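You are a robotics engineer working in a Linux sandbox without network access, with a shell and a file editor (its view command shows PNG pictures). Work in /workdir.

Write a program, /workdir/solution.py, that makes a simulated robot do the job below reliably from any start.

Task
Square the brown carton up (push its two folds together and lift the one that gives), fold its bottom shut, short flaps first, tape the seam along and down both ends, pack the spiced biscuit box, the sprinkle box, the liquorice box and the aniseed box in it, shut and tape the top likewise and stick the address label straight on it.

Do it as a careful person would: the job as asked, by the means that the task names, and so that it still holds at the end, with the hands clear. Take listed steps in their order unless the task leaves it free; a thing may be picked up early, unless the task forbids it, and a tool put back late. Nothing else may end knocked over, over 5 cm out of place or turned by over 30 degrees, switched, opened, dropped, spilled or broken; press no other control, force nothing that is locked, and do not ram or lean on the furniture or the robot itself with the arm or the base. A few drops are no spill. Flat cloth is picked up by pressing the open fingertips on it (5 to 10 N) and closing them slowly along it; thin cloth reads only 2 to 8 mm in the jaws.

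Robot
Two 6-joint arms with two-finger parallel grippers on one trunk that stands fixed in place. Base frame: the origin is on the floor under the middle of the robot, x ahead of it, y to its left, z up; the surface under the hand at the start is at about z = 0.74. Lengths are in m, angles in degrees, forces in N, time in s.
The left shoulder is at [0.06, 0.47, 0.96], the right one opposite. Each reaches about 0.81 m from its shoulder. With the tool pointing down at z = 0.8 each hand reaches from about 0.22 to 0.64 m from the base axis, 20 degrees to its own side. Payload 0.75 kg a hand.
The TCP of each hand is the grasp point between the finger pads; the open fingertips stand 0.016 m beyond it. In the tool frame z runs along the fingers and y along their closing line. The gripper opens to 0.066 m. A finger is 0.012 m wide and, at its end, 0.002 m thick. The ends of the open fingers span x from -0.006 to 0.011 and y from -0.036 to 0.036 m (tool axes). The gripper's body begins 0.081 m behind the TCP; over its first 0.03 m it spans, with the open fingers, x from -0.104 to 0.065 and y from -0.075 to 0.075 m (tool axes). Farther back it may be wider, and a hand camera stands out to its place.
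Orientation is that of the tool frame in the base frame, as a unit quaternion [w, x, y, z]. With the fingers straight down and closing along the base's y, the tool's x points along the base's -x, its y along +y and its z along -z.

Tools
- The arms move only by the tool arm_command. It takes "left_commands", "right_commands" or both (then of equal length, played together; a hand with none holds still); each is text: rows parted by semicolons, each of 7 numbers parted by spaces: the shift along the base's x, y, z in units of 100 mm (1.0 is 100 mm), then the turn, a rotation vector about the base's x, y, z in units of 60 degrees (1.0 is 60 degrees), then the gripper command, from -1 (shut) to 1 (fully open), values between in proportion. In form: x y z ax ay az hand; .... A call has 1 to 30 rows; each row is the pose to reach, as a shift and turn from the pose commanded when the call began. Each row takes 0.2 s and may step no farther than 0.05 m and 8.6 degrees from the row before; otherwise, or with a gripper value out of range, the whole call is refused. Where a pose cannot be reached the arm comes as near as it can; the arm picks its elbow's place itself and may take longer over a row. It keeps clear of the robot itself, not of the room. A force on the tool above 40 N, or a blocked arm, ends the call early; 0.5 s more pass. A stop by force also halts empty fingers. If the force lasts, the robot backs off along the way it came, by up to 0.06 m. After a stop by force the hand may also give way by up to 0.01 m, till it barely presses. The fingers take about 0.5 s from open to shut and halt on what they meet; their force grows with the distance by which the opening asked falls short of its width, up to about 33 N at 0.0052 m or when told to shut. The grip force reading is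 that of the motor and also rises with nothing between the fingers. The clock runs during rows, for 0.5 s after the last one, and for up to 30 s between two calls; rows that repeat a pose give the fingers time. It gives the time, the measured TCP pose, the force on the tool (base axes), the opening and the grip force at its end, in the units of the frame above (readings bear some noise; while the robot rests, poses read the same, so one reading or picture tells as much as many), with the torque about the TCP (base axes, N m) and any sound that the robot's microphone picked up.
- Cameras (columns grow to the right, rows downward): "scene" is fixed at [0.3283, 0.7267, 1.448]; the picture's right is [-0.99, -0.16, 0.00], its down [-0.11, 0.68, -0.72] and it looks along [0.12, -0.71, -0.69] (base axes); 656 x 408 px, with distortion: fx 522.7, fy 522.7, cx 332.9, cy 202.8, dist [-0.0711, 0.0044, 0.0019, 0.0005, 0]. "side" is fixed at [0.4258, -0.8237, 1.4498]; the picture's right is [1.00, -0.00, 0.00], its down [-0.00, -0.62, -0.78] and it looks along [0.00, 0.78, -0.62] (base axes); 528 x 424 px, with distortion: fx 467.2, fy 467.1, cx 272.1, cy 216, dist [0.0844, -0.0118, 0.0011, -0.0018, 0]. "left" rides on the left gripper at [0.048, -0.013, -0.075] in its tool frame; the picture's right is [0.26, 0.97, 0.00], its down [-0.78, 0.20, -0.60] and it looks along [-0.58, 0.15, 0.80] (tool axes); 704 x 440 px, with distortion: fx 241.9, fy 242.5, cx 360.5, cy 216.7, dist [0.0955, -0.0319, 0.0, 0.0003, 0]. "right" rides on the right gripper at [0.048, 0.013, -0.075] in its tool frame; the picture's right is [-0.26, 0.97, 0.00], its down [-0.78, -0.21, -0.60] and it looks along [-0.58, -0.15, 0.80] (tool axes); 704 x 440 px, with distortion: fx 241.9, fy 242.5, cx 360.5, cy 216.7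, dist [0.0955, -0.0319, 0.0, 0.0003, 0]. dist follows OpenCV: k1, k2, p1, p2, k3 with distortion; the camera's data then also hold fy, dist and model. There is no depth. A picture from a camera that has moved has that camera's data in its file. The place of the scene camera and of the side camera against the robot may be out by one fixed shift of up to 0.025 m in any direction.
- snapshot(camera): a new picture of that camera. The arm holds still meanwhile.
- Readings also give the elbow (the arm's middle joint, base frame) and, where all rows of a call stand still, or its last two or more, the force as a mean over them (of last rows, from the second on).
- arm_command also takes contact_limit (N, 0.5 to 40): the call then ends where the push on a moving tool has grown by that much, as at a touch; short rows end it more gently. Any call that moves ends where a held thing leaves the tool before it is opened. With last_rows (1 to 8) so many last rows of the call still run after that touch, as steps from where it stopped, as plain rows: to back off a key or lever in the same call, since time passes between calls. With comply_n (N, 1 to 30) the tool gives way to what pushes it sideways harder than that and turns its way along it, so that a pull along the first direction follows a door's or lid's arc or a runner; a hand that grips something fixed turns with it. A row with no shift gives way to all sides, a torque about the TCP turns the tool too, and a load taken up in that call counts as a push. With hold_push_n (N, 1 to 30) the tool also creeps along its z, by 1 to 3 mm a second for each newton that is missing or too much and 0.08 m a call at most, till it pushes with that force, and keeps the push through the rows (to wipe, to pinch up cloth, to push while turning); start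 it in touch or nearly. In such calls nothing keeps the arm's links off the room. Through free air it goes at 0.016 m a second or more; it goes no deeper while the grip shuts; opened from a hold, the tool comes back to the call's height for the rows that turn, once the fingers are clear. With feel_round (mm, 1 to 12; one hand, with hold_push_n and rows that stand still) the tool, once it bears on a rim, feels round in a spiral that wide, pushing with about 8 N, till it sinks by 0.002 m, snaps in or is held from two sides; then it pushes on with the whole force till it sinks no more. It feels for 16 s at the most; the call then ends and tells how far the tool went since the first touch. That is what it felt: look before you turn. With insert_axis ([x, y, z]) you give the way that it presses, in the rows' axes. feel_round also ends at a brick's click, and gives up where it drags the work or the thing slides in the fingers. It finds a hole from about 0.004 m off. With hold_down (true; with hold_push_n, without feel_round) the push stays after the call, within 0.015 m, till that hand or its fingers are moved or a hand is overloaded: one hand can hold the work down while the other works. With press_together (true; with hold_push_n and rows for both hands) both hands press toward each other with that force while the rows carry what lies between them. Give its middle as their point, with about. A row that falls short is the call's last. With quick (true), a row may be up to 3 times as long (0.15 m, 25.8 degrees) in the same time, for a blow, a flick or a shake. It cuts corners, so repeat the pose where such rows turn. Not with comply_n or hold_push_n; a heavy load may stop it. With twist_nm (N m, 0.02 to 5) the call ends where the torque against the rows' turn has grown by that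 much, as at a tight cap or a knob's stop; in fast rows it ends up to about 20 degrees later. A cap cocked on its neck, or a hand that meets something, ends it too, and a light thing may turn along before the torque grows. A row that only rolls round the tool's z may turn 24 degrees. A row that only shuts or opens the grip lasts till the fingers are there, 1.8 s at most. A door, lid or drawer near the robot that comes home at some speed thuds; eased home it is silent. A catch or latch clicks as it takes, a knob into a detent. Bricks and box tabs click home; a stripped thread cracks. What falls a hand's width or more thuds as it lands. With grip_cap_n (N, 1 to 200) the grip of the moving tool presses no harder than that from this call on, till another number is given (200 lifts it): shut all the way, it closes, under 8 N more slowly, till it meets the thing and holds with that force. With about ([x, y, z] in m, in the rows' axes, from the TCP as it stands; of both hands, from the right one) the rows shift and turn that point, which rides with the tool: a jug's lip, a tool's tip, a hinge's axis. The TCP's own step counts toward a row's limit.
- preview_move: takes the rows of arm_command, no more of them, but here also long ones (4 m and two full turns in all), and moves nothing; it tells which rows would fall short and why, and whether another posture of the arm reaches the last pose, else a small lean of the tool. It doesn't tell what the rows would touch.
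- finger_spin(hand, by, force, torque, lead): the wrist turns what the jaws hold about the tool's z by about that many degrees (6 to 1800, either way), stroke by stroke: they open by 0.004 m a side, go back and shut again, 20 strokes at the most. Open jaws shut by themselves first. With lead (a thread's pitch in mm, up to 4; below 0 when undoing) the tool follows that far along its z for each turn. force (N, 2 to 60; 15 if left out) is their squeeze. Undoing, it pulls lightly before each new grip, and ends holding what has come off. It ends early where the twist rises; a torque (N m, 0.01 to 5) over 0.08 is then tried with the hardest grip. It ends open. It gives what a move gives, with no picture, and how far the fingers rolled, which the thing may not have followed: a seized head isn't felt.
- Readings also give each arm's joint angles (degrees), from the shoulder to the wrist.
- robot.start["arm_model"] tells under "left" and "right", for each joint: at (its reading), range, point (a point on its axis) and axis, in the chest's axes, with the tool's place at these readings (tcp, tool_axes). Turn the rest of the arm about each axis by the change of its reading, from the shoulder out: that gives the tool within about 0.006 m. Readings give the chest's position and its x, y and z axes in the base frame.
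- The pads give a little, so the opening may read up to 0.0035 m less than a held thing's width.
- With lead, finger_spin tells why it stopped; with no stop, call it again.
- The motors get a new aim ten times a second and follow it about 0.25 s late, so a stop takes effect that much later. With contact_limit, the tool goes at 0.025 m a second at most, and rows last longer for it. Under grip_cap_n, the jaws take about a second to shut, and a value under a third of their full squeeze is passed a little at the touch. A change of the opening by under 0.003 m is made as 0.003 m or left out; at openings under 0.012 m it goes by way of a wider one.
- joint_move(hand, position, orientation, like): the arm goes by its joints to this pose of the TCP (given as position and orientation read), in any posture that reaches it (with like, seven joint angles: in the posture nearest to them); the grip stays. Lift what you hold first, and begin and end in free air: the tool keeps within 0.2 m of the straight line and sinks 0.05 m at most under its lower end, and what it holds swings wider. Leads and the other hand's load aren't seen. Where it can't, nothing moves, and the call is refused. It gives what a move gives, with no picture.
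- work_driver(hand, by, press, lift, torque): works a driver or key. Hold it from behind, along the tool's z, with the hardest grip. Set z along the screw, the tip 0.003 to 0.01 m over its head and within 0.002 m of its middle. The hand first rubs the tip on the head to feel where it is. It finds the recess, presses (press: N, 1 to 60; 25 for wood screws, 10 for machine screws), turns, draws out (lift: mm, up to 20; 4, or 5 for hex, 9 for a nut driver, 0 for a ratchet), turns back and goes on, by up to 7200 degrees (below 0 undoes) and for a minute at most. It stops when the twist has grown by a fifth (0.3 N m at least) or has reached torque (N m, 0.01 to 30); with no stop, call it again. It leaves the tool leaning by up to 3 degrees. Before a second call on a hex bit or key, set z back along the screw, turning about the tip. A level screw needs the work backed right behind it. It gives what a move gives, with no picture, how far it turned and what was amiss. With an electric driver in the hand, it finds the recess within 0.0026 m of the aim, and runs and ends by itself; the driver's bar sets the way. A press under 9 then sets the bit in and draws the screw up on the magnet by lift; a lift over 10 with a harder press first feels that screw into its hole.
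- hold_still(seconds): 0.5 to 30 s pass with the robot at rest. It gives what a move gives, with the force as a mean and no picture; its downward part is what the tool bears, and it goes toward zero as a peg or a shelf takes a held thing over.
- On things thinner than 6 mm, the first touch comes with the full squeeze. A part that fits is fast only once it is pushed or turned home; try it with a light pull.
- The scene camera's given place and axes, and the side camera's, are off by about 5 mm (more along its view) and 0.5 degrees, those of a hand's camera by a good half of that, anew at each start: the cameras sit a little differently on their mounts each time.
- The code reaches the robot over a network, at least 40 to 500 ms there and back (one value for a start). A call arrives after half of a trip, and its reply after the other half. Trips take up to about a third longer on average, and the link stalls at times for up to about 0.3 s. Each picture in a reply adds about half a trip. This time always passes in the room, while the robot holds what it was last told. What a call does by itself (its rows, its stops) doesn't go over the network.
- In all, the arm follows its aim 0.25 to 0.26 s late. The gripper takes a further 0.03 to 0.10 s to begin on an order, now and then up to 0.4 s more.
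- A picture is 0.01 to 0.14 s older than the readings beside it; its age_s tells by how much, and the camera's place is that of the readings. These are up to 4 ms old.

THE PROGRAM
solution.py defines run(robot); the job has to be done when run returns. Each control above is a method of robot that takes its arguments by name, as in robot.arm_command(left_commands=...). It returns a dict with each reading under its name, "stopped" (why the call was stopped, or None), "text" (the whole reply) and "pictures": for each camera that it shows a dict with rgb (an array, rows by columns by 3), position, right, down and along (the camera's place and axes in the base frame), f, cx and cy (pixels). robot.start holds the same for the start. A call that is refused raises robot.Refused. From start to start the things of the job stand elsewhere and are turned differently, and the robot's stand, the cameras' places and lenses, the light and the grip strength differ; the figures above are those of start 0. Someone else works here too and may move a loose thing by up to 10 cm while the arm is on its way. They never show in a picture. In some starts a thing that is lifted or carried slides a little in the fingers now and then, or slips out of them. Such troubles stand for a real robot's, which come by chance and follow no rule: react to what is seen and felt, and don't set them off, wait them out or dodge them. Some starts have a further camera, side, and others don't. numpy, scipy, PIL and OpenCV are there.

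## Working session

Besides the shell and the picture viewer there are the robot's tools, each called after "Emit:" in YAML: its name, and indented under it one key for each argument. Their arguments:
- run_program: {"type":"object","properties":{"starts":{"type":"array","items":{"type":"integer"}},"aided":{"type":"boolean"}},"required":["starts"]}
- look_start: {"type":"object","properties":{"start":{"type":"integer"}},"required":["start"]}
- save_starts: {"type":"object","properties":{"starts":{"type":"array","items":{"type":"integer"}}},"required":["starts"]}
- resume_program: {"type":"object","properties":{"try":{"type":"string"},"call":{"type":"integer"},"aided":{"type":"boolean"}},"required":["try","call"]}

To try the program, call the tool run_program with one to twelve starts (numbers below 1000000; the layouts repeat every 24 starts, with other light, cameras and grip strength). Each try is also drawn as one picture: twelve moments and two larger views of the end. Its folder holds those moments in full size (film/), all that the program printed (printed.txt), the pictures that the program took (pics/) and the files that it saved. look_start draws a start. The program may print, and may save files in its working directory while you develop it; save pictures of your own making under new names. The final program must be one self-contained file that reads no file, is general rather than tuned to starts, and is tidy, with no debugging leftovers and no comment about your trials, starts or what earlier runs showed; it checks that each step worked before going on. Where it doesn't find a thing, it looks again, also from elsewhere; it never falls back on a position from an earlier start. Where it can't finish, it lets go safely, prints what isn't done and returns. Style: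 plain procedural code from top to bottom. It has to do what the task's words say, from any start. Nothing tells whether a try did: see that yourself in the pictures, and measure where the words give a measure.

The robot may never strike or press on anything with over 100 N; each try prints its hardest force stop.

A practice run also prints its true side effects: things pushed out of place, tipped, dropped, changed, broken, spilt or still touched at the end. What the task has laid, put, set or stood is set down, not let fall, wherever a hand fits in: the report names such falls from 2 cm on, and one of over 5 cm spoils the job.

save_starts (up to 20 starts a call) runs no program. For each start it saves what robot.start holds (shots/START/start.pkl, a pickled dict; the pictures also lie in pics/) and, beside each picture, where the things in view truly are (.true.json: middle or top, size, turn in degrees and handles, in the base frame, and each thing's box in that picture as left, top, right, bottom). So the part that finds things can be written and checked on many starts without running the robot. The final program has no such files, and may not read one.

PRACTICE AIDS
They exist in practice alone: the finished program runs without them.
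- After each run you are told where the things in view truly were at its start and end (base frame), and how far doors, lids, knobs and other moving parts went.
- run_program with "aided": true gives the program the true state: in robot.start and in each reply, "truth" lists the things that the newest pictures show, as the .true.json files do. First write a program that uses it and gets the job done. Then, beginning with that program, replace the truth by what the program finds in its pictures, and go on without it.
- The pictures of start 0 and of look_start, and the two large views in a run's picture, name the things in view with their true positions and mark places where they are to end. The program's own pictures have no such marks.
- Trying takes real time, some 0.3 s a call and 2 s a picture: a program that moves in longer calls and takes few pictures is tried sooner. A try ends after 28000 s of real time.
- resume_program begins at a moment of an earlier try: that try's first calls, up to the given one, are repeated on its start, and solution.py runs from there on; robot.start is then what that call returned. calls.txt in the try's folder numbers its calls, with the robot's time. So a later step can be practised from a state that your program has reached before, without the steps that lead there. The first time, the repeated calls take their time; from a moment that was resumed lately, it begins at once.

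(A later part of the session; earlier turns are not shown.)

```bash
cd /workdir && cat src/tape.py
```

```text
# Taping

ROLLER, ROLLER_RADIUS = np.array([0.143, -0.049, 0.0]), 0.012
ON_HANDLE = pose([-0.04, -0.016, -0.006], frame([0.616, 0, -0.788], x=[1, 0, 0]))
DROOPED, HANDLE = pose(ON_HANDLE[:3, 3], frame([0.77, 0, -0.64], x=[1, 0, 0])), 0.022
FROM_ABOVE = pose([-0.055, -0.016, -0.002], frame(-UP, x=[-1, 0, 0]))
GUN_ALOFT = level_pose(0.48, -0.42, 0, 1.04) @ ON_HANDLE
PAST_END, LEG, STEEP, LOW = END + ROLLER_RADIUS, 0.075, 100, 25


def gun_at(E, across, along, height, angle):
    """The right hand, with the gun's roller at this place over the top of the carton E and its handle raised by an angle."""
    a = np.radians(angle)
    M = frame([-1, 0, 0], x=[0, -np.cos(a), -np.sin(a)])
    return E @ pose([across, along, TOP + height] - M @ ROLLER, M) @ S['held']


def roller(E, T):
    return at(inv(E) @ T @ inv(S['held']), ROLLER) - TOP * UP


def roll(E, along, height, angle, step=0.006):
    """Shifts the roller's aim and steers it on to the seam. Gives where it has got to and the torque on the hand."""
    aim = roller(E, S['aim']['right']) + [-0.6 * roller(E, tool('right'))[0], along, height]
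    go({'right': gun_at(E, *aim, angle)}, step=step, turn=4, rest=1)
    st(aim)
    return (*roller(E, tool('right'))[1:], np.array(S['read']['right_ft_torque']) @ E[:3, 0])


def bear_on(E, way, angle, torque):
    """Moves the roller's aim in steps until the torque on the hand has passed a value."""
    for _ in range(10):
        along, height, now = roll(E, *way, angle)
        if now / torque > 1:
            return along, height
    raise RuntimeError('the tape gun does not bear on the carton')


def on_both_flaps(E, height):
    M = leaning('left', 40)
    return E @ pose([0, 0.05, TOP + height] - M @ [0.008, 0, 0.016], M)


def on_top(E, height):
    """The left hand's shut fingertips on the far half of the carton's top, out of the gun's way."""
    M = rz(np.radians(-65)) @ leaning('left', 50)
    return E @ pose([0.06, 0.02, TOP + height] - M @ [0.008, 0, 0.016], M)


def hold_flaps(E):
    settle({'left': on_both_flaps(E, 0.07)})
    go({'left': on_both_flaps(E, 0.025)}, step=0.012, rest=1)
    go({'left_grip': 0.04, 'rows': 2})
    press_down('left', on_both_flaps(E, -0.01), 15)


def start_tape(E):
    """Presses the tape on the right end and rolls upward till it is heard to come off the roll. Gives the torque in free air."""
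    start = np.array([-PAST_END - 0.012, -LEG - 0.004])
    for push in (0.7, 0.85, 1.0):
        go({'right': gun_at(E, 0, *start, STEEP)}, step=0.012, rest=1)
        for _ in range(2):
            free = roll(E, *(start - roller(E, tool('right'))[1:]), STEEP)[2]
        roll(E, 0.02, 0, STEEP)
        bear_on(E, (0.004, 0), STEEP, free - push)
        roll(E, 0, 0.05, STEEP)
        if 'rip' in str(S['read'].get('heard')):
            break
    return free


def lay_tape(E):
    """Rolls the tape up the right end, along the seam and down the left end, and cuts it."""
    free = start_tape(E)
    y, z, torque = roll(E, 0, -0.006 - roller(E, tool('right'))[2], STEEP)
    for _ in range(8):
        if torque < free - 0.2 or z < 0.012:
            y, z, torque = roll(E, -0.001, 0.007, STEEP)
    roll(E, 0.008, 0, STEEP)
    roll(E, 0, -0.008, STEEP)
    y, top = bear_on(E, (0.002, -0.004), STEEP, free + 0.33)
    y, z, _ = roll(E, -0.04 - y, 0, STEEP)
    aside = shifted(on_top(E, 0.05), E[:3, :3] @ [0.03, 0.03, 0])
    go({'left': tool('left')}, {'left': on_both_flaps(E, 0.05)}, step=0.015)
    travel({'left': aside}, aside[2, 3], {'left': [on_top(E, 0)]}, left_grip=SHUT)
    y, z, _ = roll(E, 0.02 - y, 0, STEEP)
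    y, z, _ = roll(E, 0.08 - y, 0, STEEP)
    roll(E, 0, 0.004, 60)
    roll(E, 0, 0.004, LOW)
    y, top = bear_on(E, (0.002, -0.004), LOW, free - 0.35)
    go({'left': on_top(E, 0.02)}, {'left': on_top(E, 0), 'step': 0.008}, rest=1)
    press_down('left', on_top(E, -0.01), 20)
    y, z, _ = roll(E, END - 0.015 - y, 0, LOW)
    top = before = z
    for _ in range(14):
        if z > top - 0.014:
            before, (y, z, _) = z, roll(E, 0.004, min(z - before, 0), LOW)
    roll(E, -0.01, 0, LOW)
    y, z = bear_on(E, (-0.005, 0), LOW, free + 0.65)
    y, z, _ = roll(E, 0, (-LEG - z) / 2, LOW)
    roll(E, 0, -LEG - z, LOW)
    roll(E, 0.004, 0.022, LOW + 5)
    for angle in (38, 45, 52):
        roll(E, 0, 0.001, angle)
    roll(E, 0.04, 0.005, angle)
    go({'right': within_reach('right', gun_at(E, 0, PAST_END + 0.05, 0.05, angle))}, step=0.02)
    go({'left': tool('left')}, {'left': aside}, step=0.015)


def gun_points():
    """Points on the outside of the gun's roll and head."""
    rim = [HUB + 0.056 * rz(a)[:, 0] + z * UP for a in np.linspace(0, 2 * np.pi, 24) for z in (-0.029, 0, 0.029)]
    return np.vstack([rim, lattice((0.09, 0.155), (-0.06, -0.02), (-0.029, 0.029))])


def feeder():
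    return shifted(S['label'], (TABLE - LABEL_LEVEL) * UP) @ pose([0.012, 0, 0]), (0.15, 0.12, LABEL_LEVEL - TABLE)


def before_grip(H, G):
    """The poses before a grip on the gun's handle: the hand comes down well behind the roll."""
    return [shifted(H, -0.012 * G[:3, 0] + rise * UP) for rise in (0.045, 0)]


def on_handle(G):
    """The right hand on the handle of the lying gun, turned a little if that suits the arm, and its ease in degrees or mm."""
    def ease(H):
        low = before_grip(H, G)[::-1]
        return min(max([leeway('right', q, low) for q in postures('right', H)], default=-1), 1000 * deck_room('right', low[0]) - 2)

    holds = [pose(at(G, ON_HANDLE[:3, 3]), rz(np.radians(turn)) @ (G @ ON_HANDLE)[:3, :3]) for turn in (0, 4, -4, 8, -8, 12, -12)]
    eases = [ease(H) for H in holds]
    return holds[np.minimum(eases, 5).argmax()], max(eases)


def handy_place(G):
    """The nearest free place for the gun at which the arm can take it with ease."""
    for x, y in sorted(itertools.product(np.arange(-8, 13) / 100, np.arange(-6, 3) / 100), key=lambda p: np.hypot(p[0], 2 * p[1])):
        place = shifted(G, [x, y, 0])
        points = at(place, gun_points())
        if (all(distance_to(o, points).min() > 0.012 for o in (feeder(), carton_solid(*S['maybe'][0])))
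                and on_table([at(place, HUB)]) and on_handle(place)[1] > 4):
            return place
    raise RuntimeError('there is no place from which to take the tape gun')


def look_for_gun():
    """Finds the gun. If someone has moved it, it belongs where it lies now."""
    G = search('tape gun', lambda views: find_gun(views, S['tape gun']), S['tape gun'][:3, 3])[0]
    if np.linalg.norm((G - S['tape gun'])[:3, 3]) > 0.035:
        S['gun home'] = G
    S['tape gun'] = G


def grasp_gun(H):
    """Hovers over a pose on the gun's handle, looks again from there and grips it. Gives the pose of the grip."""
    hover, low = before_grip(H, S['tape gun'])
    travel({'right': hover}, 0.87, {'right': [low, H]}, right_grip=OPEN)
    G, quality = find_gun(look_round(), S['tape gun'])
    dprint('gun %.2f %.0f' % (quality, 1000 * apart(G, S['tape gun'])))
    if quality < 0.6 or apart(G, S['tape gun']) > 0.03:
        raise RuntimeError('the tape gun is not where it was')
    H, S['tape gun'] = G @ inv(S['tape gun']) @ H, G
    hover, low = before_grip(H, G)
    go({'right': hover, 'right_grip': 0.05, 'rows': 2}, {'right': low}, step=0.015)
    grasp('right', H, HANDLE)
    return H


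def slide_gun(goal):
    """Grips the lying gun from above and slides it over the table."""
    grasp_gun(S['tape gun'] @ FROM_ABOVE)
    go({'right': shifted(goal @ FROM_ABOVE, 0.002 * UP)}, step=0.01, turn=4, rest=1)
    S['tape gun'] = goal
    release('right', 0.06, 0.05)


def take_gun():
    """Takes the gun by its handle and lifts it. Where the arm would be cramped, it slides the gun away first."""
    look_for_gun()
    if on_handle(S['tape gun'])[1] < 1.5:
        slide_gun(handy_place(S['tape gun']))
    H = S['gun grip'] = grasp_gun(on_handle(S['tape gun'])[0])
    S['carried']['right'] = {'width': HANDLE, 'points': at(inv(DROOPED), gun_points()), 'put back': return_gun}
    go({'right': shifted(H, 0.045 * UP)}, step=0.01, rest=2)
    travel({'right': GUN_ALOFT}, 0.87)
    check_grip('right', HANDLE)


def return_gun():
    """Sets the gun down where it was taken."""
    H = S['gun grip']
    if apart(S['aim']['right'], H) > 0.1:
        travel({'right': GUN_ALOFT}, max(headroom() + 0.14, 1.1))
    travel({'right': shifted(H, 0.045 * UP)}, 0.87, {'right': [H]})
    go({'right': shifted(H, 0.014 * UP)}, step=0.007)
    go({'right': H}, step=0.007, rest=2, may_stop=True, contact_limit=18)
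    check_grip('right', HANDLE)
    go({'right_grip': 0.05, 'rows': 3}, {'right': shifted(H, 0.045 * UP)}, step=0.012)
    S['tape gun'] = H @ inv(ON_HANDLE)
    del S['carried']['right']
    travel({'right': GUN_ALOFT}, 0.87)


def put_gun_home():
    look_for_gun()
    dprint('gun off %.0f' % (1000 * apart(S['tape gun'], S['gun home'])))
    if apart(S['tape gun'], S['gun home']) < 0.03:
        return True
    slide_gun(S['gun home'])
    return False


def tape_cover(E):
    """Looks at both ends of the carton. Gives the share of the seam under tape and how far the tape runs down each end."""
    middle = at(E, [0, 0, TOP - 0.02])
    travel({h: sighting(h, at(E, [0.17 if h == 'left' else -0.1, -0.3 * m, TOP + 0.17]), middle, 20)
            for h, m in MIRROR.items()}, headroom())
    views, along, down = [look(h) for h in HANDS], np.linspace(-0.11, 0.11, 23), np.arange(0.005, 0.046, 0.005)

    def taped(view, line):
        points = at(E, np.array(line)[:, None] + np.outer([-0.012, 0.012, -0.055, 0.055], [1, 0, 0]))
        yellow = sample(colours(view)[1], project(view, points))
        return yellow[:, :2].min(1) - np.median(yellow[:, 2:]) > 0.15

    seam = np.max([taped(v, [(0, y, TOP) for y in along]) for v in views], 0).mean()
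    return seam, [0.005 * taped(v, [(0, -MIRROR[v['camera']] * END, TOP - z) for z in down]).sum() for v in views]


def tape_seam(where):
    """Tapes the upper seam and both ends at a station, while the left hand holds the flaps down."""
    E = watch()[0]
    if S.get('taped') == where:
        seam, legs = tape_cover(E)
        dprint('cover %.2f %s' % (seam, mm(legs)))
        if seam > 0.9 and min(legs) > 0.022:
            return True
    if not bring_to(where, 0.02):
        return False
    take_gun()
    travel({'left': on_both_flaps(E, 0.07), 'right': gun_at(E, 0, -PAST_END - 0.03, 0.02, 95)}, 1.04, left_grip=OPEN)
    held, quality = gun_in_hand(look('right'))
    dprint('held %.2f' % quality)
    S['held'] = held if quality > 0.6 else DROOPED
    check_carton()
    check_grip('right', HANDLE)
    hold_flaps(E)
    expect(E, 0, FOLDED, STRAIGHT if E[2, 3] == TALL else FOLDED)
    S['taped'] = where
    lay_tape(E)
    travel({'left': shifted(REST['left'], [0.1, 0.05, 0])}, headroom())
    check_grip('right', HANDLE)
    return_gun()
    return False
```

```bash
cd /workdir && cat src/dbg.py && sed -n 1,60p runs/134_start36/log.txt | cut -c1-170 && ls runs/134_start36/pics | wc -l && cat sh.py
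```

```text
# ---- development only ----
import pickle, os, sys, traceback, time as _time
np.set_printoptions(precision=3, suppress=True, linewidth=200)
TR = {}
NCALL = [0]
_LOG = open('log.txt', 'w')
_print = print
def print(*a):
    _print(NCALL[0], *a, file=_LOG, flush=True)
_call = call
def call(name, **args):
    r = _call(name, **args)
    NCALL[0] += 1
    if r.get('heard') and any(k not in ('rip', 'snap') for k in str(r['heard']).replace(',', ' ').split()): print('  heard', r['heard'])
    if name in ('arm_command', 'joint_move'):
        if r['stopped']: print('  STOP', r['stopped'][:110])
        for l in r['text'].split('\n'):
            if not any(l.startswith(k) for k in ('stop', 'heard', 'time', 'left_', 'right_', 'chest', 'left joints', 'right joints')): print('  TEXT', l[:200], *[(read_joints(h).round(), S['q'][h].round()) for h in HANDS if h in l])
    for t in r.get('truth', []) or []:
        o = TR.get(t['name'])
        if o and 'centre' in t and ('box' in t['name'] or t['name'] in ('brown carton', 'blue tape gun', 'label feeder')):
            d = np.linalg.norm(np.subtract(o['centre'], t['centre']))
            if d > 0.008 and t['name'].split()[-2] not in S.get('what', '') and not ('tape' in t['name'] and 'tape' in S.get('what', '')) and (t['name'] != 'brown carton' or 'room' in S.get('what', '') or 'find' in S.get('what', '')):
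                print('  MOVED since', o['t'], t['name'][:14], o['centre'], t['centre'], o['yaw'], t['yaw'])
        TR[t['name']] = dict(t, t=NCALL[0])
    return r
def mark(name):
    pickle.dump({'S': {k: v for k, v in S.items() if k not in ('robot', 'read', 'views', 'watched', 'carried')}, 'n': NCALL[0], 'TR': TR}, open('mark_%s.pkl' % name, 'wb'))
def ang(n):
    t = TR.get('brown carton ' + n)
    return '?' if t is None else '%.0f' % t['now'] + ('' if t['t'] == NCALL[0] else '~')
def mm(v): return ' '.join('%.0f' % x for x in np.array(v) * 1000)
def fl():
    if 'brown carton' not in TR: return ''
    c = TR['brown carton']
    return 'C[%s] y%.0f t%.0f w%s ' % (mm(c['centre']), c['yaw'], c['tilt'], ang('left wall')) + ' '.join(k + ang(s + ' ' + S.get('end', 'bottom') + ' flap') for k, s in zip('LRFB', ('left', 'right', 'front', 'back')))
def ff(): return 'F%s%s' % (force('left').round().astype(int), force('right').round().astype(int))
def dprint(n): print(' ', n, '|', fl(), ff())
def show(n, quiet=0): print('   .', n, 'w', ang('left wall'), ff())
def gauged(p): return at(S.get('gauge', np.eye(4)), p)
def st(aim):
    s = ''
    g = TR.get('blue tape gun')
    if g and g['t'] == NCALL[0]:
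        c = gauged(g['centre']); T = tool('right') @ inv(ON_HANDLE)
        d = unit(c - gauged(g['handles'][0])); Z = unit(T[:3, 2] - d * (d @ T[:3, 2]))
        G = pose(c, frame(Z, x=rot(Z, -np.degrees(np.arctan2(0.0175, 0.0935))) @ d))
        s = mm(at(inv(S['E']), at(G, ROLLER)) - [0, 0, TOP])
    print('   .', mm(aim), '|', mm(roller(S['E'], tool('right'))), '|', s, '|', mm(TR['brown carton']['centre'][:2]) if TR else '', 'F%.0f' % force('right')[2], 'M%.2f' % (np.array(S['read']['right_ft_torque']) @ S['E'][:3, 0]), S['read'].get('heard') or '')
KEEP = []
_look = look
def look(c):
    v = _look(c)
    KEEP.append(dict({k: x for k, x in v.items() if k != 'rgb'}, TR=dict(TR), n=NCALL[0], tag=S.get('what'), maybe=list(S.get('maybe', [])), gauge=S.get('gauge')))
    return v
def keep(): pickle.dump(KEEP, open('views.pkl', 'wb'))
def rot(axis, deg):
    return cv2.Rodrigues(unit(axis) * np.radians(deg))[0]
0 == 0 find the things t=0
26   agree [80, 102, 99, 142, 108, 75, 95, 102, 90, 102, 103, 69, 78, 65, 67, 85, 66, 81] | C[286 -36 742] y-90 t0 w2 L0 R-0~ F0 B0~ F[ 3 -4 -1][-6 -4 -3]
26   gauge -5 -1 -0.4
31   bare [0. 0. 0. 0.] | C[286 -36 742] y-90 t0 w2~ L0~ R-0 F0~ B0 F[-5  3 -2][5 3 0]
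35 == 1 make room round the spiced biscuit box t=42
35 == 2 make room round the sprinkle box t=42
40   box sprinkle box left 0.97 2 | C[286 -36 742] y-90 t0 w2 L0 R-0~ F0 B0~ F[0 0 2][4 1 0]
45   gripped 54.5 8.7 | C[286 -36 742] y-90 t0 w2 L0 R-0~ F0 B0~ F[2 0 4][ 2  1 -1]
50 == 3 make room round the liquorice box t=75
55   box liquorice box left 0.95 4 | C[286 -36 742] y-90 t0 w2 L0~ R-0~ F0~ B0~ F[1 0 1][1 0 0]
60   gripped 49.2 10.3 | C[286 -36 742] y-90 t0 w2 L0~ R-0~ F0~ B0~ F[ 4 -3  6][0 1 0]
65 == 4 make room round the aniseed box t=96
70   box aniseed box left 0.96 3 | C[286 -36 742] y-90 t0 w2 L0~ R-0~ F0~ B0~ F[ 1 -2  2][ 1  0 -1]
75   gripped 44.2 10.2 | C[286 -36 742] y-90 t0 w2 L0~ R-0~ F0~ B0~ F[ 2 -1  3][1 0 0]
80 == 5 square the carton up t=122
85   watch q0.90 lying [283 -36] y0 a4 [-7 13 10 -6] ERR 2 2 y0.8 | C[286 -36 742] y-90 t0 w2 L0 R-0~ F0~ B0~ F[ 6 -4  0][5 0 1]
90   bare [0. 0. 0. 0.] | C[286 -36 742] y-90 t0 w2 L0 R-0~ F0 B0 F[ 0 -2  2][0 1 2]
91   STOP stopped in row 7 (right hand): the force on the tool passed its limit at 46 N (the readings are from after the
91 Trouble: a move was cut short: stopped in row 7 (right hand): the force on the tool passed its limit at 46 N (the readings are from after the stop); the commanded pose
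102   watch q0.93 lying [286 -34] y0 a4 [ 0  7  1 -1] ERR 2 3 y0.5 | C[289 -36 742] y-90 t0 w2 L0~ R-0 F0~ B0 F[-7  2 -2][-5 -1 -2]
107   bare [0. 0. 0. 0.] | C[289 -36 742] y-90 t0 w2 L0 R-0~ F0 B0 F[ 0 -1  2][1 0 3]
114   dragged -11 3 | C[373 44 742] y-90 t0 w2 L0 R-0~ F0 B0 F[-4  4 12][ -7 -10  14]
120   watch q0.97 lying [370 46] y-0 a4 [ 2  0 -1  5] ERR 1 5 y0.3 | C[373 43 742] y-90 t0 w2 L0~ R0 F0~ B0~ F[ 0  0 -3][ 2  0 -1]
128   bare [0. 0. 0. 0.] | C[373 43 742] y-90 t0 w2 L0 R0 F0~ B0~ F[ 0 -1  3][ 1 -1  2]
133    . 0 432.7 0 w 2 F[-3  3  1][-3 -1  3]
134    . 0 423.7 -0 w 2 F[-3  3  1][-1 -1  2]
135    . 0 419.4 -0 w 2 F[-4  3  3][-2 -2  2]
136    . 0 416.2 0 w 2 F[-2  4  5][-3 -2  2]
137    . 0 412.9 0 w 2 F[0 2 8][-3 -2  2]
138    . 0 412.0 0 w 2 F[ 5 -1  4][-1 -1  1]
139    . 0 409.7 -0 w 2 F[2 2 7][-2 -2  1]
140    . 0 408.8 0 w 2 F[ 2 -1  8][-3 -2  1]
141    . 0 406.2 1 w 2 F[ 4 -2  7][-2 -4  2]
142    . 0 406.1 2 w 2 F[1 3 7][-2 -6  3]
143    . 5 405.7 4 w 2 F[0 3 7][ 0 -3 -5]
144    . 10 405.5 1 w 2 F[0 2 8][-1 -5 -4]
145    . 15 405.3 3 w 2 F[-2  6  8][ 0 -7 -4]
146    . 20 405.4 5 w 2 F[0 6 5][-1 -7 -4]
147    . 20 405.3 6 w 7 F[-3  9 10][ 4 -7 -3]
148    . 20 404.3 6 w 8 F[-1  9  7][ -1 -10  -1]
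149    . 28 404.0 8 w 10 F[-2 10  9][  0 -12  -4]
150    . 36 403.6 10 w 13 F[-2 11  8][  2 -11  -2]
151    . 44 402.6 9 w 15 F[-1 12  3][  0 -11  -4]
152    . 52 401.3 9 w 18 F[-6 17 14][  0 -12  -2]
153   half | C[377 52 744] y-90 t1 w49 L0 R0 F0 B0~ F[ 3  2 -2][-3 -8  1]
156   103 | C[362 -86 748] y-89 t3 w102 L0 R0 F0 B0 F[2 0 1][-2 -2 19]
158   142 | C[367 -101 742] y-90 t0 w135 L-0 R0 F0 B0 F[ 0 -1 -2][ -4 -12  35]
166   watch q0.90 lying [354 -139] y0 a82 [-4  0 -1  2] ERR -0 -1 y-0.1 | C[360 -136 742] y-89 t0 w82 L-0 R0 F0~ B0 F[-6  3 -2][-4  1 -1]
166 == 6 stand the carton on end t=241
171   bare [0. 0. 0. 0.] | C[360 -136 742] y-89 t0 w82 L-0 R0~ F0 B0 F[-4  2  0][0 2 2]
172   flap 3.6 | C[349 -131 747] y-91 t5 w79 L0 R0~ F0 B-13 F[-3  1 -1][-1 -1 -3]
179   watch q0.91 tall [341 -102] y20 a-9 [ 0  1  1 -2] ERR -1 1 y0.2 | C[261 -118 876] y-70 t90 w80 L0 R-0 F-0 B1 F[ 2  1 -2][6 1 1]
179 == 7 fold the bottom shut t=264
184   bare [0. 0. 0. 0.] | C[261 -118 876] y-70 t90 w80 L0 R-0 F-0 B1 F[1 0 2][1 0 2]
186   grasp 2.3 | C[262 -118 877] y-71 t90 w80 L0 R-0 F0 B1 F[-2  6  0][-1 -1  1]
187   first | C[262 -118 876] y-71 t90 w86 L0 R60 F0 B-3 F[-2  7  0][ 1 -7  4]
188   R90 | C[265 -117 876] y-69 t90 w92 L0 R80 F0 B-1 F[-2  6  0][-4 -7  3]
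189   Rmax | C[255 -122 877] y-75 t90 w86 L0 R144 F1 B-1 F[ 1 -1  0][ 2 10  5]
191   Rrest | C[258 -121 876] y-72 t90 w88 L0 R90 F1 B-1 F[ 2 -5  0][4 5 0]
196   watch q0.91 tall [335 -96] y18 a-2 [ 2 -2  1 85] ERR -2 2 y0.9 | C[258 -121 876] y-72 t90 w88 L0 R90 F1 B-1 F[-5  2 -3][ 0  0 -3]
756
# usage: sh.py run cols scale [index list or camera filter]
from dev import *
d=sorted(glob.glob('runs/%03d_*'%int(sys.argv[1].split(':')[0])))
if ':' in sys.argv[1]: d=[x for x in d if x.endswith('start'+sys.argv[1].split(':')[1])]
d=d[0]
fs=[f for f in sorted(glob.glob(d+'/pics/*.png')) if '/000_' not in f]
sel=sys.argv[4:]
if sel and sel[0]=='film': fs=sorted(glob.glob(d+'/film/*.png'));sel=sel[1:]
if sel and sel[0]=='own': fs=sorted(glob.glob(d+'/*.png')+glob.glob(d+'/*.jpg'));fs=[f for f in fs if 'film' not in f];sel=sel[1:]
if sel and not sel[0].lstrip('-').replace(':','').replace('-','').isdigit(): fs=[f for f in fs if sel[0] in os.path.basename(f)];sel=sel[1:]
if sel:
    o=[]
    for s in sel:
        if ':' in s: o+=fs[slice(*[int(x) if x else None for x in s.split(':')])]
        else: o.append(fs[int(s)])
    fs=o
print(len(fs))
mont([gam(cv2.imread(f),0.75) for f in fs],'v/a.png',int(sys.argv[2]),float(sys.argv[3]),[os.path.basename(f) for f in fs])
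```

View /workdir/runs/134_start36/film.png

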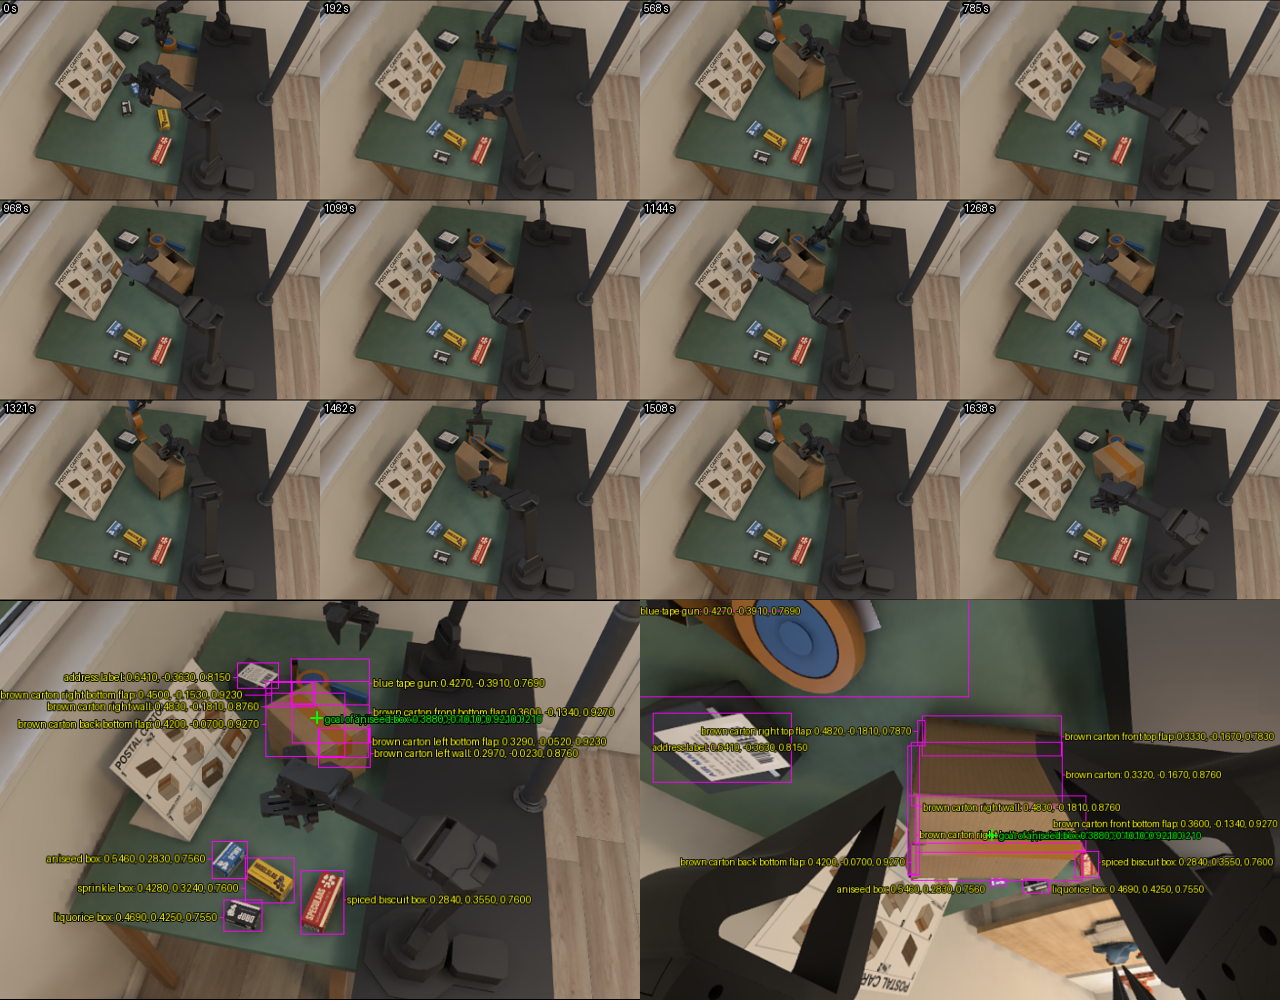

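```bash
cd /workdir && sed -n 385,456p runs/134_start36/log.txt | cut -c1-110 | sed -e 's/ | C\[.*//' 
```

```text
1005    . 3 84 11 | 0 80 13 | 1 80 11 | 322 -175 F-1 M-0.23 
1006    . 3 86 7 | 0 82 12 | 1 79 11 | 322 -175 F0 M-0.43 
1016    . 2 112 7 | 1 106 11 | 3 105 11 | 322 -175 F-1 M-0.33 
1017    . 2 116 7 | 1 110 12 | 1 109 11 | 322 -175 F-0 M-0.34 
1018    . 2 120 7 | 0 114 11 | 1 112 11 | 322 -175 F-1 M-0.37 
1019    . 2 124 7 | -3 125 7 | -1 123 7 | 322 -175 F-3 M-0.04 
1020    . 4 128 2 | -1 132 2 | 0 130 3 | 322 -175 F-2 M0.05 
1021    . 5 132 -2 | -0 137 -9 | 0 135 -9 | 322 -175 F-4 M0.20 
1022    . 5 122 -2 | 0 134 -18 | 2 134 -20 | 322 -175 F-5 M0.47 
1023    . 5 117 -2 | -0 132 -18 | 1 133 -21 | 323 -176 F-5 M0.59 
1024    . 6 112 -2 | -0 131 -18 | 2 132 -22 | 323 -177 F-5 M0.67 
1025    . 6 112 -31 | -0 131 -39 | 1 131 -43 | 324 -177 F-1 M0.69 
1026    . 7 112 -66 | -0 130 -76 | 3 132 -81 | 324 -177 F-1 M0.71 
1027    . 7 116 -44 | -2 128 -62 | -0 132 -70 | 324 -177 F-8 M0.65 
1028    . 9 116 -43 | 1 128 -57 | 3 132 -64 | 324 -177 F-6 M0.46 
1029    . 8 116 -42 | 2 127 -56 | 6 134 -63 | 324 -177 F-5 M0.37 
1030    . 8 116 -41 | -0 129 -53 | 5 138 -60 | 324 -177 F-5 M0.44 
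1031    . 8 156 -36 | 2 156 -43 | 7 161 -48 | 324 -177 F-5 M0.24 
1045   watch q0.92 tall [369 -114] y53 a-2 [46 53 83 84] ERR -2 -0 y-0.0
1048   cover 0.00 0 45
1053   watch q0.94 tall [369 -113] y53 a-2 [46 53 82 81] ERR -3 1 y0.1
1059   bare [0. 0. 0. 0.]
1060   caged left
1061   shoved
1067   watch q0.94 tall [382 -102] y49 a-2 [46 53 82 83] ERR -3 0 y0.8
1070   cover 0.00 0 45
1075   watch q0.94 tall [382 -102] y49 a-2 [46 53 82 83] ERR -3 0 y0.9
1080   search tape gun 0.99
1085   gun 0.98 1
1089   grasp 21.8
1093   held 0.91
1097   bare [0. 0. 0. 0.]
1112    . 3 -149 -73 | -4 -146 -81 | 1 -147 -81 | 332 -167 F-5 M0.02 
1113    . 5 -150 -71 | -1 -148 -78 | 3 -150 -78 | 332 -167 F-4 M0.02 
1114    . 5 -130 -71 | -3 -139 -82 | 0 -139 -81 | 332 -167 F-6 M-0.24 
1115    . 7 -126 -71 | -2 -139 -82 | 3 -141 -82 | 332 -167 F-4 M-0.35 
1116    . 8 -122 -71 | -2 -138 -82 | 3 -140 -83 | 332 -167 F-4 M-0.43 
1117    . 9 -118 -71 | -0 -137 -82 | 2 -139 -83 | 332 -167 F-5 M-0.53 
1118    . 9 -114 -71 | -0 -135 -82 | 4 -140 -83 | 332 -167 F-5 M-0.63 
1119    . 10 -110 -71 | -0 -133 -82 | 3 -141 -84 | 332 -167 F-4 M-0.66 
1120    . 10 -106 -71 | -1 -131 -81 | 3 -142 -85 | 332 -167 F-5 M-0.75 
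1121    . 10 -106 -21 | -2 -126 -36 | 4 -139 -40 | 332 -167 F-9 M-0.81 rip
1122    . 11 -106 9 | -1 -126 -6 | 5 -141 -11 | 332 -167 F-8 M-0.66 
1123    . 12 -107 16 | 2 -122 6 | 8 -138 1 | 332 -167 F-5 M-0.39 
1124    . 10 -108 23 | 3 -117 12 | 10 -130 7 | 332 -167 F-6 M-0.10 
1125    . 9 -100 23 | 1 -99 12 | 11 -102 9 | 332 -167 F-2 M0.12 
1126    . 8 -100 15 | 4 -98 11 | 13 -99 10 | 332 -167 F2 M0.26 
1127    . 5 -98 11 | 4 -96 12 | 11 -98 10 | 332 -167 F3 M0.28 
1128    . 3 -96 7 | 3 -95 12 | 12 -95 10 | 332 -167 F4 M0.40 snap, rip
1129    . 1 -41 7 | 1 -42 12 | 10 -43 10 | 332 -167 F3 M0.32 rip
1132    . 1 21 7 | -1 21 12 | 9 19 9 | 332 -167 F3 M0.31 rip, rip
1133    . 1 80 7 | 1 81 11 | 12 83 11 | 332 -167 F3 M0.35 rip, rip
1134    . 0 80 11 | -3 81 13 | 4 82 11 | 332 -167 F-1 M0.02 
1135    . 2 80 15 | -2 79 13 | 5 78 11 | 332 -167 F-3 M0.07 rip
1136    . 4 82 11 | 0 80 13 | 8 78 11 | 332 -167 F-2 M-0.21 
1137    . 4 84 7 | 1 81 12 | 8 78 12 | 332 -167 F1 M-0.48 rip
1147    . 2 112 7 | 0 108 12 | 6 105 12 | 332 -167 F0 M-0.49 rip
1148    . 2 116 7 | -0 113 12 | 7 111 11 | 332 -167 F-1 M-0.36 
1149    . 3 120 7 | 1 115 12 | 7 113 11 | 332 -167 F-0 M-0.43 
1150    . 2 124 7 | -3 127 5 | 4 125 4 | 332 -167 F-3 M-0.14 
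1151    . 4 128 -1 | -2 133 -7 | 4 132 -8 | 332 -167 F-5 M0.30 
1152    . 5 118 -1 | -1 132 -15 | 5 131 -17 | 332 -167 F-5 M0.58 
1153    . 6 113 -1 | -2 131 -15 | 4 131 -19 | 332 -167 F-5 M0.63 rip
1154    . 7 108 -1 | -1 129 -15 | 7 131 -22 | 332 -167 F-4 M0.73 
1155    . 8 108 -30 | 2 129 -38 | 9 131 -44 | 332 -167 F-2 M0.66 rip
1156    . 7 108 -67 | 0 128 -74 | 7 130 -82 | 332 -167 F-0 M0.73 
1157    . 6 112 -45 | -1 127 -61 | 3 131 -70 | 332 -167 F-7 M0.71 
1158    . 7 112 -44 | -1 125 -59 | 5 131 -67 | 332 -167 F-5 M0.42 
1159    . 8 112 -43 | 0 125 -57 | 5 131 -65 | 332 -167 F-5 M0.38 snap
1160    . 8 112 -42 | 1 127 -52 | 7 135 -58 | 332 -167 F-2 M0.29 
1161    . 7 152 -37 | 2 153 -43 | 7 161 -50 | 332 -167 F-6 M0.28 
1170 NOT DONE tape the bottom
```

```bash
cd /workdir && for s in 43 45 48 50 57 66 68 52 54 56 58; do echo "--$s"; grep -A14 "held 0" runs/134_start$s/log.txt | grep '^[0-9]*    \. ' | awk '{print}' | head -12 | cut -c1-90 | tail -7; done | head -100
```

```text
--43
247    . 6 -117 -74 | -1 -135 -83 | 0 -136 -85 | 320 -165 F-5 M-0.53 
248    . 6 -113 -74 | -1 -135 -84 | 0 -137 -86 | 320 -165 F-4 M-0.61 
249    . 7 -109 -74 | -0 -133 -84 | 1 -134 -85 | 320 -165 F-4 M-0.71 
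250    . 7 -109 -24 | -1 -131 -38 | 3 -136 -41 | 320 -165 F-8 M-0.74 rip
251    . 8 -109 8 | -1 -131 -7 | 1 -135 -10 | 320 -165 F-8 M-0.70 rip
252    . 8 -110 15 | 2 -126 6 | 6 -131 2 | 320 -165 F-5 M-0.25 
253    . 7 -111 22 | -0 -115 12 | 5 -116 10 | 320 -165 F-8 M-0.01 rip
--45
284    . 5 -119 -73 | -1 -134 -82 | 5 -137 -82 | 322 -168 F-5 M-0.42 
285    . 6 -115 -73 | -1 -133 -82 | 3 -137 -82 | 322 -168 F-5 M-0.49 
286    . 7 -111 -73 | -0 -133 -82 | 7 -135 -82 | 322 -168 F-4 M-0.54 
287    . 7 -107 -73 | -1 -132 -81 | 6 -136 -82 | 322 -168 F-4 M-0.69 
288    . 7 -103 -73 | -0 -131 -82 | 5 -138 -84 | 322 -168 F-5 M-0.73 
289    . 7 -103 -23 | -2 -127 -36 | 6 -137 -40 | 322 -168 F-8 M-0.87 rip
290    . 9 -103 7 | -1 -127 -8 | 7 -136 -11 | 322 -168 F-8 M-0.80 rip
--48
400    . 6 -117 -73 | -0 -136 -83 | -4 -137 -87 | 325 -161 F-3 M-0.43 
401    . 7 -113 -73 | 0 -135 -85 | -5 -137 -88 | 325 -161 F-3 M-0.52 
402    . 6 -109 -73 | -0 -133 -84 | -5 -139 -89 | 325 -161 F-4 M-0.63 
403    . 6 -105 -73 | -1 -131 -83 | -6 -139 -89 | 325 -161 F-5 M-0.76 
404    . 7 -105 -23 | -2 -129 -38 | -8 -137 -44 | 325 -161 F-8 M-0.75 rip
405    . 8 -105 9 | 1 -129 -2 | -6 -136 -8 | 325 -161 F-8 M-0.71 rip
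406    . 8 -106 16 | 2 -124 9 | -6 -133 3 | 325 -161 F-7 M-0.48 
--50
256    . 6 -117 -73 | 0 -136 -85 | -5 -138 -87 | 321 -163 F-3 M-0.48 
257    . 6 -113 -73 | 0 -135 -84 | -5 -137 -87 | 321 -163 F-4 M-0.57 
258    . 6 -109 -73 | 0 -132 -84 | -4 -138 -88 | 321 -163 F-4 M-0.65 
259    . 6 -105 -73 | -0 -131 -84 | -6 -138 -88 | 321 -163 F-4 M-0.72 
260    . 6 -105 -23 | -4 -128 -39 | -9 -136 -43 | 321 -163 F-9 M-0.77 rip
261    . 9 -105 10 | 1 -128 -0 | -3 -137 -5 | 321 -163 F-6 M-0.64 rip
262    . 8 -106 17 | 2 -120 10 | -2 -128 5 | 321 -163 F-7 M-0.31 rip
--57
213    . 5 -117 -74 | -0 -134 -84 | 4 -137 -86 | 327 -164 F-5 M-0.46 
214    . 5 -113 -74 | -1 -133 -83 | 4 -137 -86 | 327 -164 F-5 M-0.61 
215    . 6 -109 -74 | -1 -132 -84 | 5 -136 -86 | 327 -164 F-4 M-0.66 
216    . 6 -105 -74 | 1 -130 -83 | 7 -137 -87 | 327 -164 F-4 M-0.67 
217    . 6 -105 -24 | -3 -127 -38 | 4 -139 -43 | 327 -164 F-9 M-0.79 rip
218    . 7 -105 8 | -0 -127 -6 | 7 -137 -11 | 327 -164 F-8 M-0.68 rip
219    . 7 -106 15 | 3 -121 7 | 9 -131 3 | 327 -164 F-5 M-0.31 
--66
268    . 5 -118 -74 | -1 -137 -85 | -4 -139 -87 | 330 -165 F-4 M-0.48 
269    . 5 -114 -74 | -1 -136 -84 | -3 -139 -87 | 330 -165 F-5 M-0.61 
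270    . 6 -110 -74 | -1 -134 -84 | -1 -138 -87 | 330 -165 F-4 M-0.66 
271    . 6 -106 -74 | -1 -133 -83 | -1 -138 -88 | 330 -165 F-5 M-0.73 
272    . 6 -106 -24 | -2 -128 -38 | -2 -138 -44 | 330 -165 F-8 M-0.79 rip
273    . 8 -106 9 | 0 -128 -2 | 2 -139 -8 | 330 -165 F-8 M-0.65 rip
274    . 7 -107 16 | 3 -124 7 | 3 -135 1 | 330 -165 F-5 M-0.45 
--68
284    . 5 -118 -74 | 0 -137 -83 | 9 -139 -86 | 321 -162 F-5 M-0.45 
285    . 5 -114 -74 | -1 -135 -83 | 8 -137 -85 | 321 -162 F-4 M-0.55 
286    . 5 -110 -74 | -1 -134 -83 | 8 -137 -86 | 321 -162 F-4 M-0.64 
287    . 5 -106 -74 | -1 -132 -83 | 9 -139 -86 | 321 -162 F-5 M-0.71 
288    . 6 -106 -24 | -1 -130 -37 | 8 -137 -42 | 321 -162 F-9 M-0.78 rip
289    . 6 -106 7 | -1 -130 -7 | 8 -137 -12 | 320 -162 F-8 M-0.80 rip
290    . 6 -107 14 | 3 -123 8 | 14 -131 3 | 320 -162 F-5 M-0.27 rip
--52
258    . 7 -117 -75 | -0 -135 -84 | 0 -137 -85 | 327 -164 F-5 M-0.46 
259    . 7 -113 -75 | 0 -133 -85 | 2 -136 -86 | 327 -164 F-5 M-0.59 
260    . 7 -109 -75 | -1 -132 -84 | 1 -136 -87 | 327 -164 F-4 M-0.65 
261    . 7 -105 -75 | -1 -130 -85 | 0 -136 -87 | 327 -164 F-5 M-0.71 
262    . 8 -105 -25 | 0 -128 -38 | 3 -137 -42 | 327 -164 F-8 M-0.81 rip
263    . 7 -105 8 | -0 -128 -5 | 3 -137 -9 | 327 -164 F-7 M-0.71 rip
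264    . 8 -106 15 | 2 -125 4 | 5 -132 1 | 327 -164 F-5 M-0.50 
--54
260    . 6 -116 -74 | -1 -134 -85 | 2 -138 -86 | 324 -162 F-4 M-0.50 
261    . 7 -112 -74 | -0 -133 -85 | 3 -137 -86 | 324 -162 F-3 M-0.57 
262    . 7 -108 -74 | -0 -131 -86 | 2 -138 -87 | 324 -162 F-4 M-0.63 
263    . 7 -104 -74 | 0 -129 -85 | 3 -137 -88 | 324 -162 F-5 M-0.67 
264    . 7 -104 -24 | -2 -127 -38 | 0 -138 -40 | 324 -162 F-8 M-0.74 rip
265    . 8 -104 7 | 0 -127 -4 | 2 -136 -6 | 324 -162 F-8 M-0.81 rip
266    . 8 -105 14 | 4 -121 5 | 6 -131 2 | 324 -162 F-6 M-0.33 
--56
268    . 6 -117 -74 | -0 -135 -84 | 0 -138 -87 | 325 -163 F-3 M-0.45 
269    . 6 -113 -74 | -1 -133 -84 | -1 -138 -87 | 325 -163 F-4 M-0.56 
270    . 6 -109 -74 | -0 -133 -84 | -2 -138 -87 | 325 -163 F-4 M-0.57 
271    . 6 -105 -74 | -1 -131 -84 | -2 -137 -87 | 325 -163 F-4 M-0.60 
272    . 7 -101 -74 | 0 -128 -83 | -2 -136 -87 | 325 -163 F-3 M-0.71 
273    . 7 -101 -24 | -4 -126 -39 | -4 -138 -44 | 325 -163 F-8 M-0.79 rip
274    . 9 -101 8 | 2 -124 3 | -1 -138 -2 | 325 -163 F-4 M-0.65 rip, rip
--58
297    . 5 -115 -74 | -0 -137 -84 | 9 -140 -84 | 328 -164 F-5 M-0.57 
298    . 5 -111 -74 | -1 -135 -84 | 11 -139 -84 | 328 -164 F-5 M-0.65 
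299    . 6 -107 -74 | -0 -133 -83 | 10 -141 -85 | 328 -164 F-4 M-0.77 
300    . 6 -107 -24 | -1 -131 -36 | 9 -140 -39 | 328 -164 F-7 M-0.86 rip
301    . 6 -107 6 | -1 -131 -8 | 10 -140 -10 | 328 -164 F-8 M-0.80 rip
302    . 7 -108 13 | 5 -123 7 | 15 -131 5 | 328 -164 F-6 M-0.37 rip
303    . 4 -109 20 | 2 -113 12 | 14 -117 11 | 328 -164 F-6 M0.01 
```

```bash
cd /workdir && cat src/watch.py src/job.py
```

```text
# Keeping track of the carton

TALL, SQUAT = TABLE + RIM + FLAP, TABLE + TOP
STRAIGHT, FOLDED = [0, 0, 0, 0], [90, 90, 90, 90]
STATIONS = {'flat': (0.37, 0.05, 0), 'open': (0.35, -0.095, 0), 'fold': (0.35, -0.1, 16), 'tape top': (0.385, -0.1, 48),
            'label': (0.38, -0.06, 20), 'turn': (0.38, -0.02, 0), 'pack': (0.37, 0.03, 0), 'pack aside': (0.355, 0.08, 8)}


def station(name, level=TABLE):
    return level_pose(*S['stations'][name], level)


def carton_shape(level):
    """The carton's faces as a function of its numbers: lying if the level is the table's, else upright."""
    return lying_faces if level == TABLE else lambda p: standing_faces(p, level)


def expect(place, angle, upper, lower):
    """Notes a state that the carton may be in at the next look."""
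    S['maybe'].insert(0, (place[2, 3], np.array([*place[:2, 3], yaw_of(place), angle, *upper, *lower], float)))


def headroom():
    return max(0.9, *[carton_shape(level)(p)[..., 2].max() + 0.04 for level, p in S['maybe']])


def watch():
    """Looks at the carton from both sides. Gives its place, the angle of its walls and those of its upper flaps."""
    if S.get('watched') != S['read']['time']:
        S['views'] = []
        for ahead, rise in ((0.08, 0.1), (0.0, 0.2)):
            middle = carton_shape(S['maybe'][0][0])(S['maybe'][0][1]).mean((0, 1))
            travel({h: sighting(h, [middle[0] + ahead, middle[1] - 0.34 * m, max(headroom(), 0.96) + rise], middle, 20)
                    for h, m in MIRROR.items()}, headroom(), **{h + '_grip': OPEN for h in HANDS if h not in S['carried']})
            S['views'] += look_round()
            quality, state = carton_state(S['views'])
            if quality > 0.75:
                break
        if quality < 0.6:
            raise RuntimeError('the carton cannot be made out')
        S['maybe'], S['watched'] = [state], S['read']['time']
    level, p = S['maybe'][0]
    return level_pose(*p[:3], level), p[3], p[4:8]


def carton_state(views):
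    """The best fit of the states that the carton may be in, after its quality."""
    best = (0.0, None)
    for all_round in (False, True):
        for level, guess in S['maybe']:
            doubt = [0.02, 0.02, 10, 8, *[12] * 4, *[{TABLE: 12, TALL: 3, SQUAT: 0.1}[level]] * 4]
            p, quality = fit_carton(views, carton_shape(level), guess, doubt, all_round)
            if quality > best[0] + 0.02:
                best = quality, (level, p)
        if best[0] > 0.75:
            break
    return best


def check_place(what, faces):
    """Makes sure that no camera sees the bare table where a thing's faces are thought to be, unless a new look has confirmed them."""
    weights = np.array([np.outer([u, 1 - u], [v, 1 - v]).ravel()[[0, 1, 3, 2]] for u, v, _ in lattice((0, 1), (0, 1), (0, 0), 7)[::7]])
    points = (weights @ faces).reshape(-1, 1, 3) + 0.013 * np.vstack([np.eye(3), -np.eye(3)])
    bare = [(sample(table_colour(v) * v['clear'], project(v, points)) > 0.5).all(1).mean() for v in look_round()]
    dprint('bare %s' % np.round(bare, 3))
    doubted = S.pop('doubted', 0)
    if max(bare) > 0.04 and np.abs(faces - doubted).max() > 0.008:
        S['doubted'] = faces
        raise RuntimeError('the %s is not where it was' % what)


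def check_carton():
    level, p = S['maybe'][-1]
    check_place('carton', carton_shape(level)(p)[::3])


def overlook(spot):
    """The pose from which the nearer hand looks down on a spot."""
    h = 'left' if spot[1] > 0 else 'right'
    out = (spot[:3] - SHOULDER[h]) * [1, 1, 0]
    place = SHOULDER[h] + unit(out) * np.clip(np.linalg.norm(out) - 0.1, 0.3, 0.45)
    return h, sighting(h, [*place[:2], max(1.05, headroom() + 0.08)], spot, 20)


def search(what, find, near):
    """Looks for a thing from over where it was last seen, then from other places as well."""
    views, side = [], 1 if near[1] > 0 else -1
    for x, y in (near[:2], (0.55, 0.2 * side), (0.35, 0.4 * side), (0.5, -0.2 * side)):
        h, T = overlook(np.array([x, y, TABLE]))
        travel({h: T}, headroom(), **{h + '_grip': OPEN})
        views = [v for v in views if v['camera'] in HANDS] + look_round()
        *found, quality = find(views)
        dprint('search %s %.2f' % (what, quality))
        if quality > 0.68:
            return found
    raise RuntimeError('the %s is not to be seen' % what)


def withdraw():
    """Lets go of what isn't carried and backs out along the fingers, puts back what is carried and takes the hands to rest."""
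    for h in HANDS:
        if 'width' in S['carried'].get(h, ()) and not holds(h, S['carried'][h]['width']):
            del S['carried'][h]
        untwist(h)
        if h not in S['carried']:
            go({h: tool(h), h + '_grip': min(opening(h) + 0.015, OPEN), 'rows': 3}, may_stop=True, grip_cap_n=200)
            go({h: within_reach(h, backed(S['aim'][h], 0.04))}, step=0.015, may_stop=True)
    travel({h: REST[h] for h in HANDS if h not in S['carried']}, headroom())
    for put_back in [thing['put back'] for thing in S['carried'].values() if 'put back' in thing]:
        put_back()
    travel(REST, headroom())
    return True


# The job

JOB = [('find the things', survey),
       *[('make room round the ' + name, make_room, name) for name in BOXES],
       ('square the carton up', square_up),
       ('stand the carton on end', stand_on_end),
       ('fold the bottom shut', fold_flaps),
       ('tape the bottom', tape_seam, 'tape bottom'),
       ('turn the carton over', turn_over),
       *[('pack the ' + name, pack, name) for name in BOXES],
       ('fold the top shut', fold_flaps),
       ('tape the top', tape_seam, 'tape top'),
       ('put the tape gun back', put_gun_home),
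       ('stick the label on', stick_label)]


def persist(step, *args):
    """Calls a step, which looks and then acts, until it reports its work done. After trouble the hands withdraw first."""
    troubled = False
    for _ in range(16):
        try:
            if troubled:
                withdraw()
            troubled = False
            if step(*args):
                return True
        except Exception as trouble:
            print('Trouble:', trouble)
            dprint(traceback.format_exc()) if not isinstance(trouble, RuntimeError) else 0
            troubled = True
    return False


def run(robot):
    begin(robot)
    for k, (_, *step) in enumerate(JOB):
        if not persist(*step):
            print('Not done:', '; '.join(what for what, *_ in JOB[k:]))
            break
    persist(withdraw)
```

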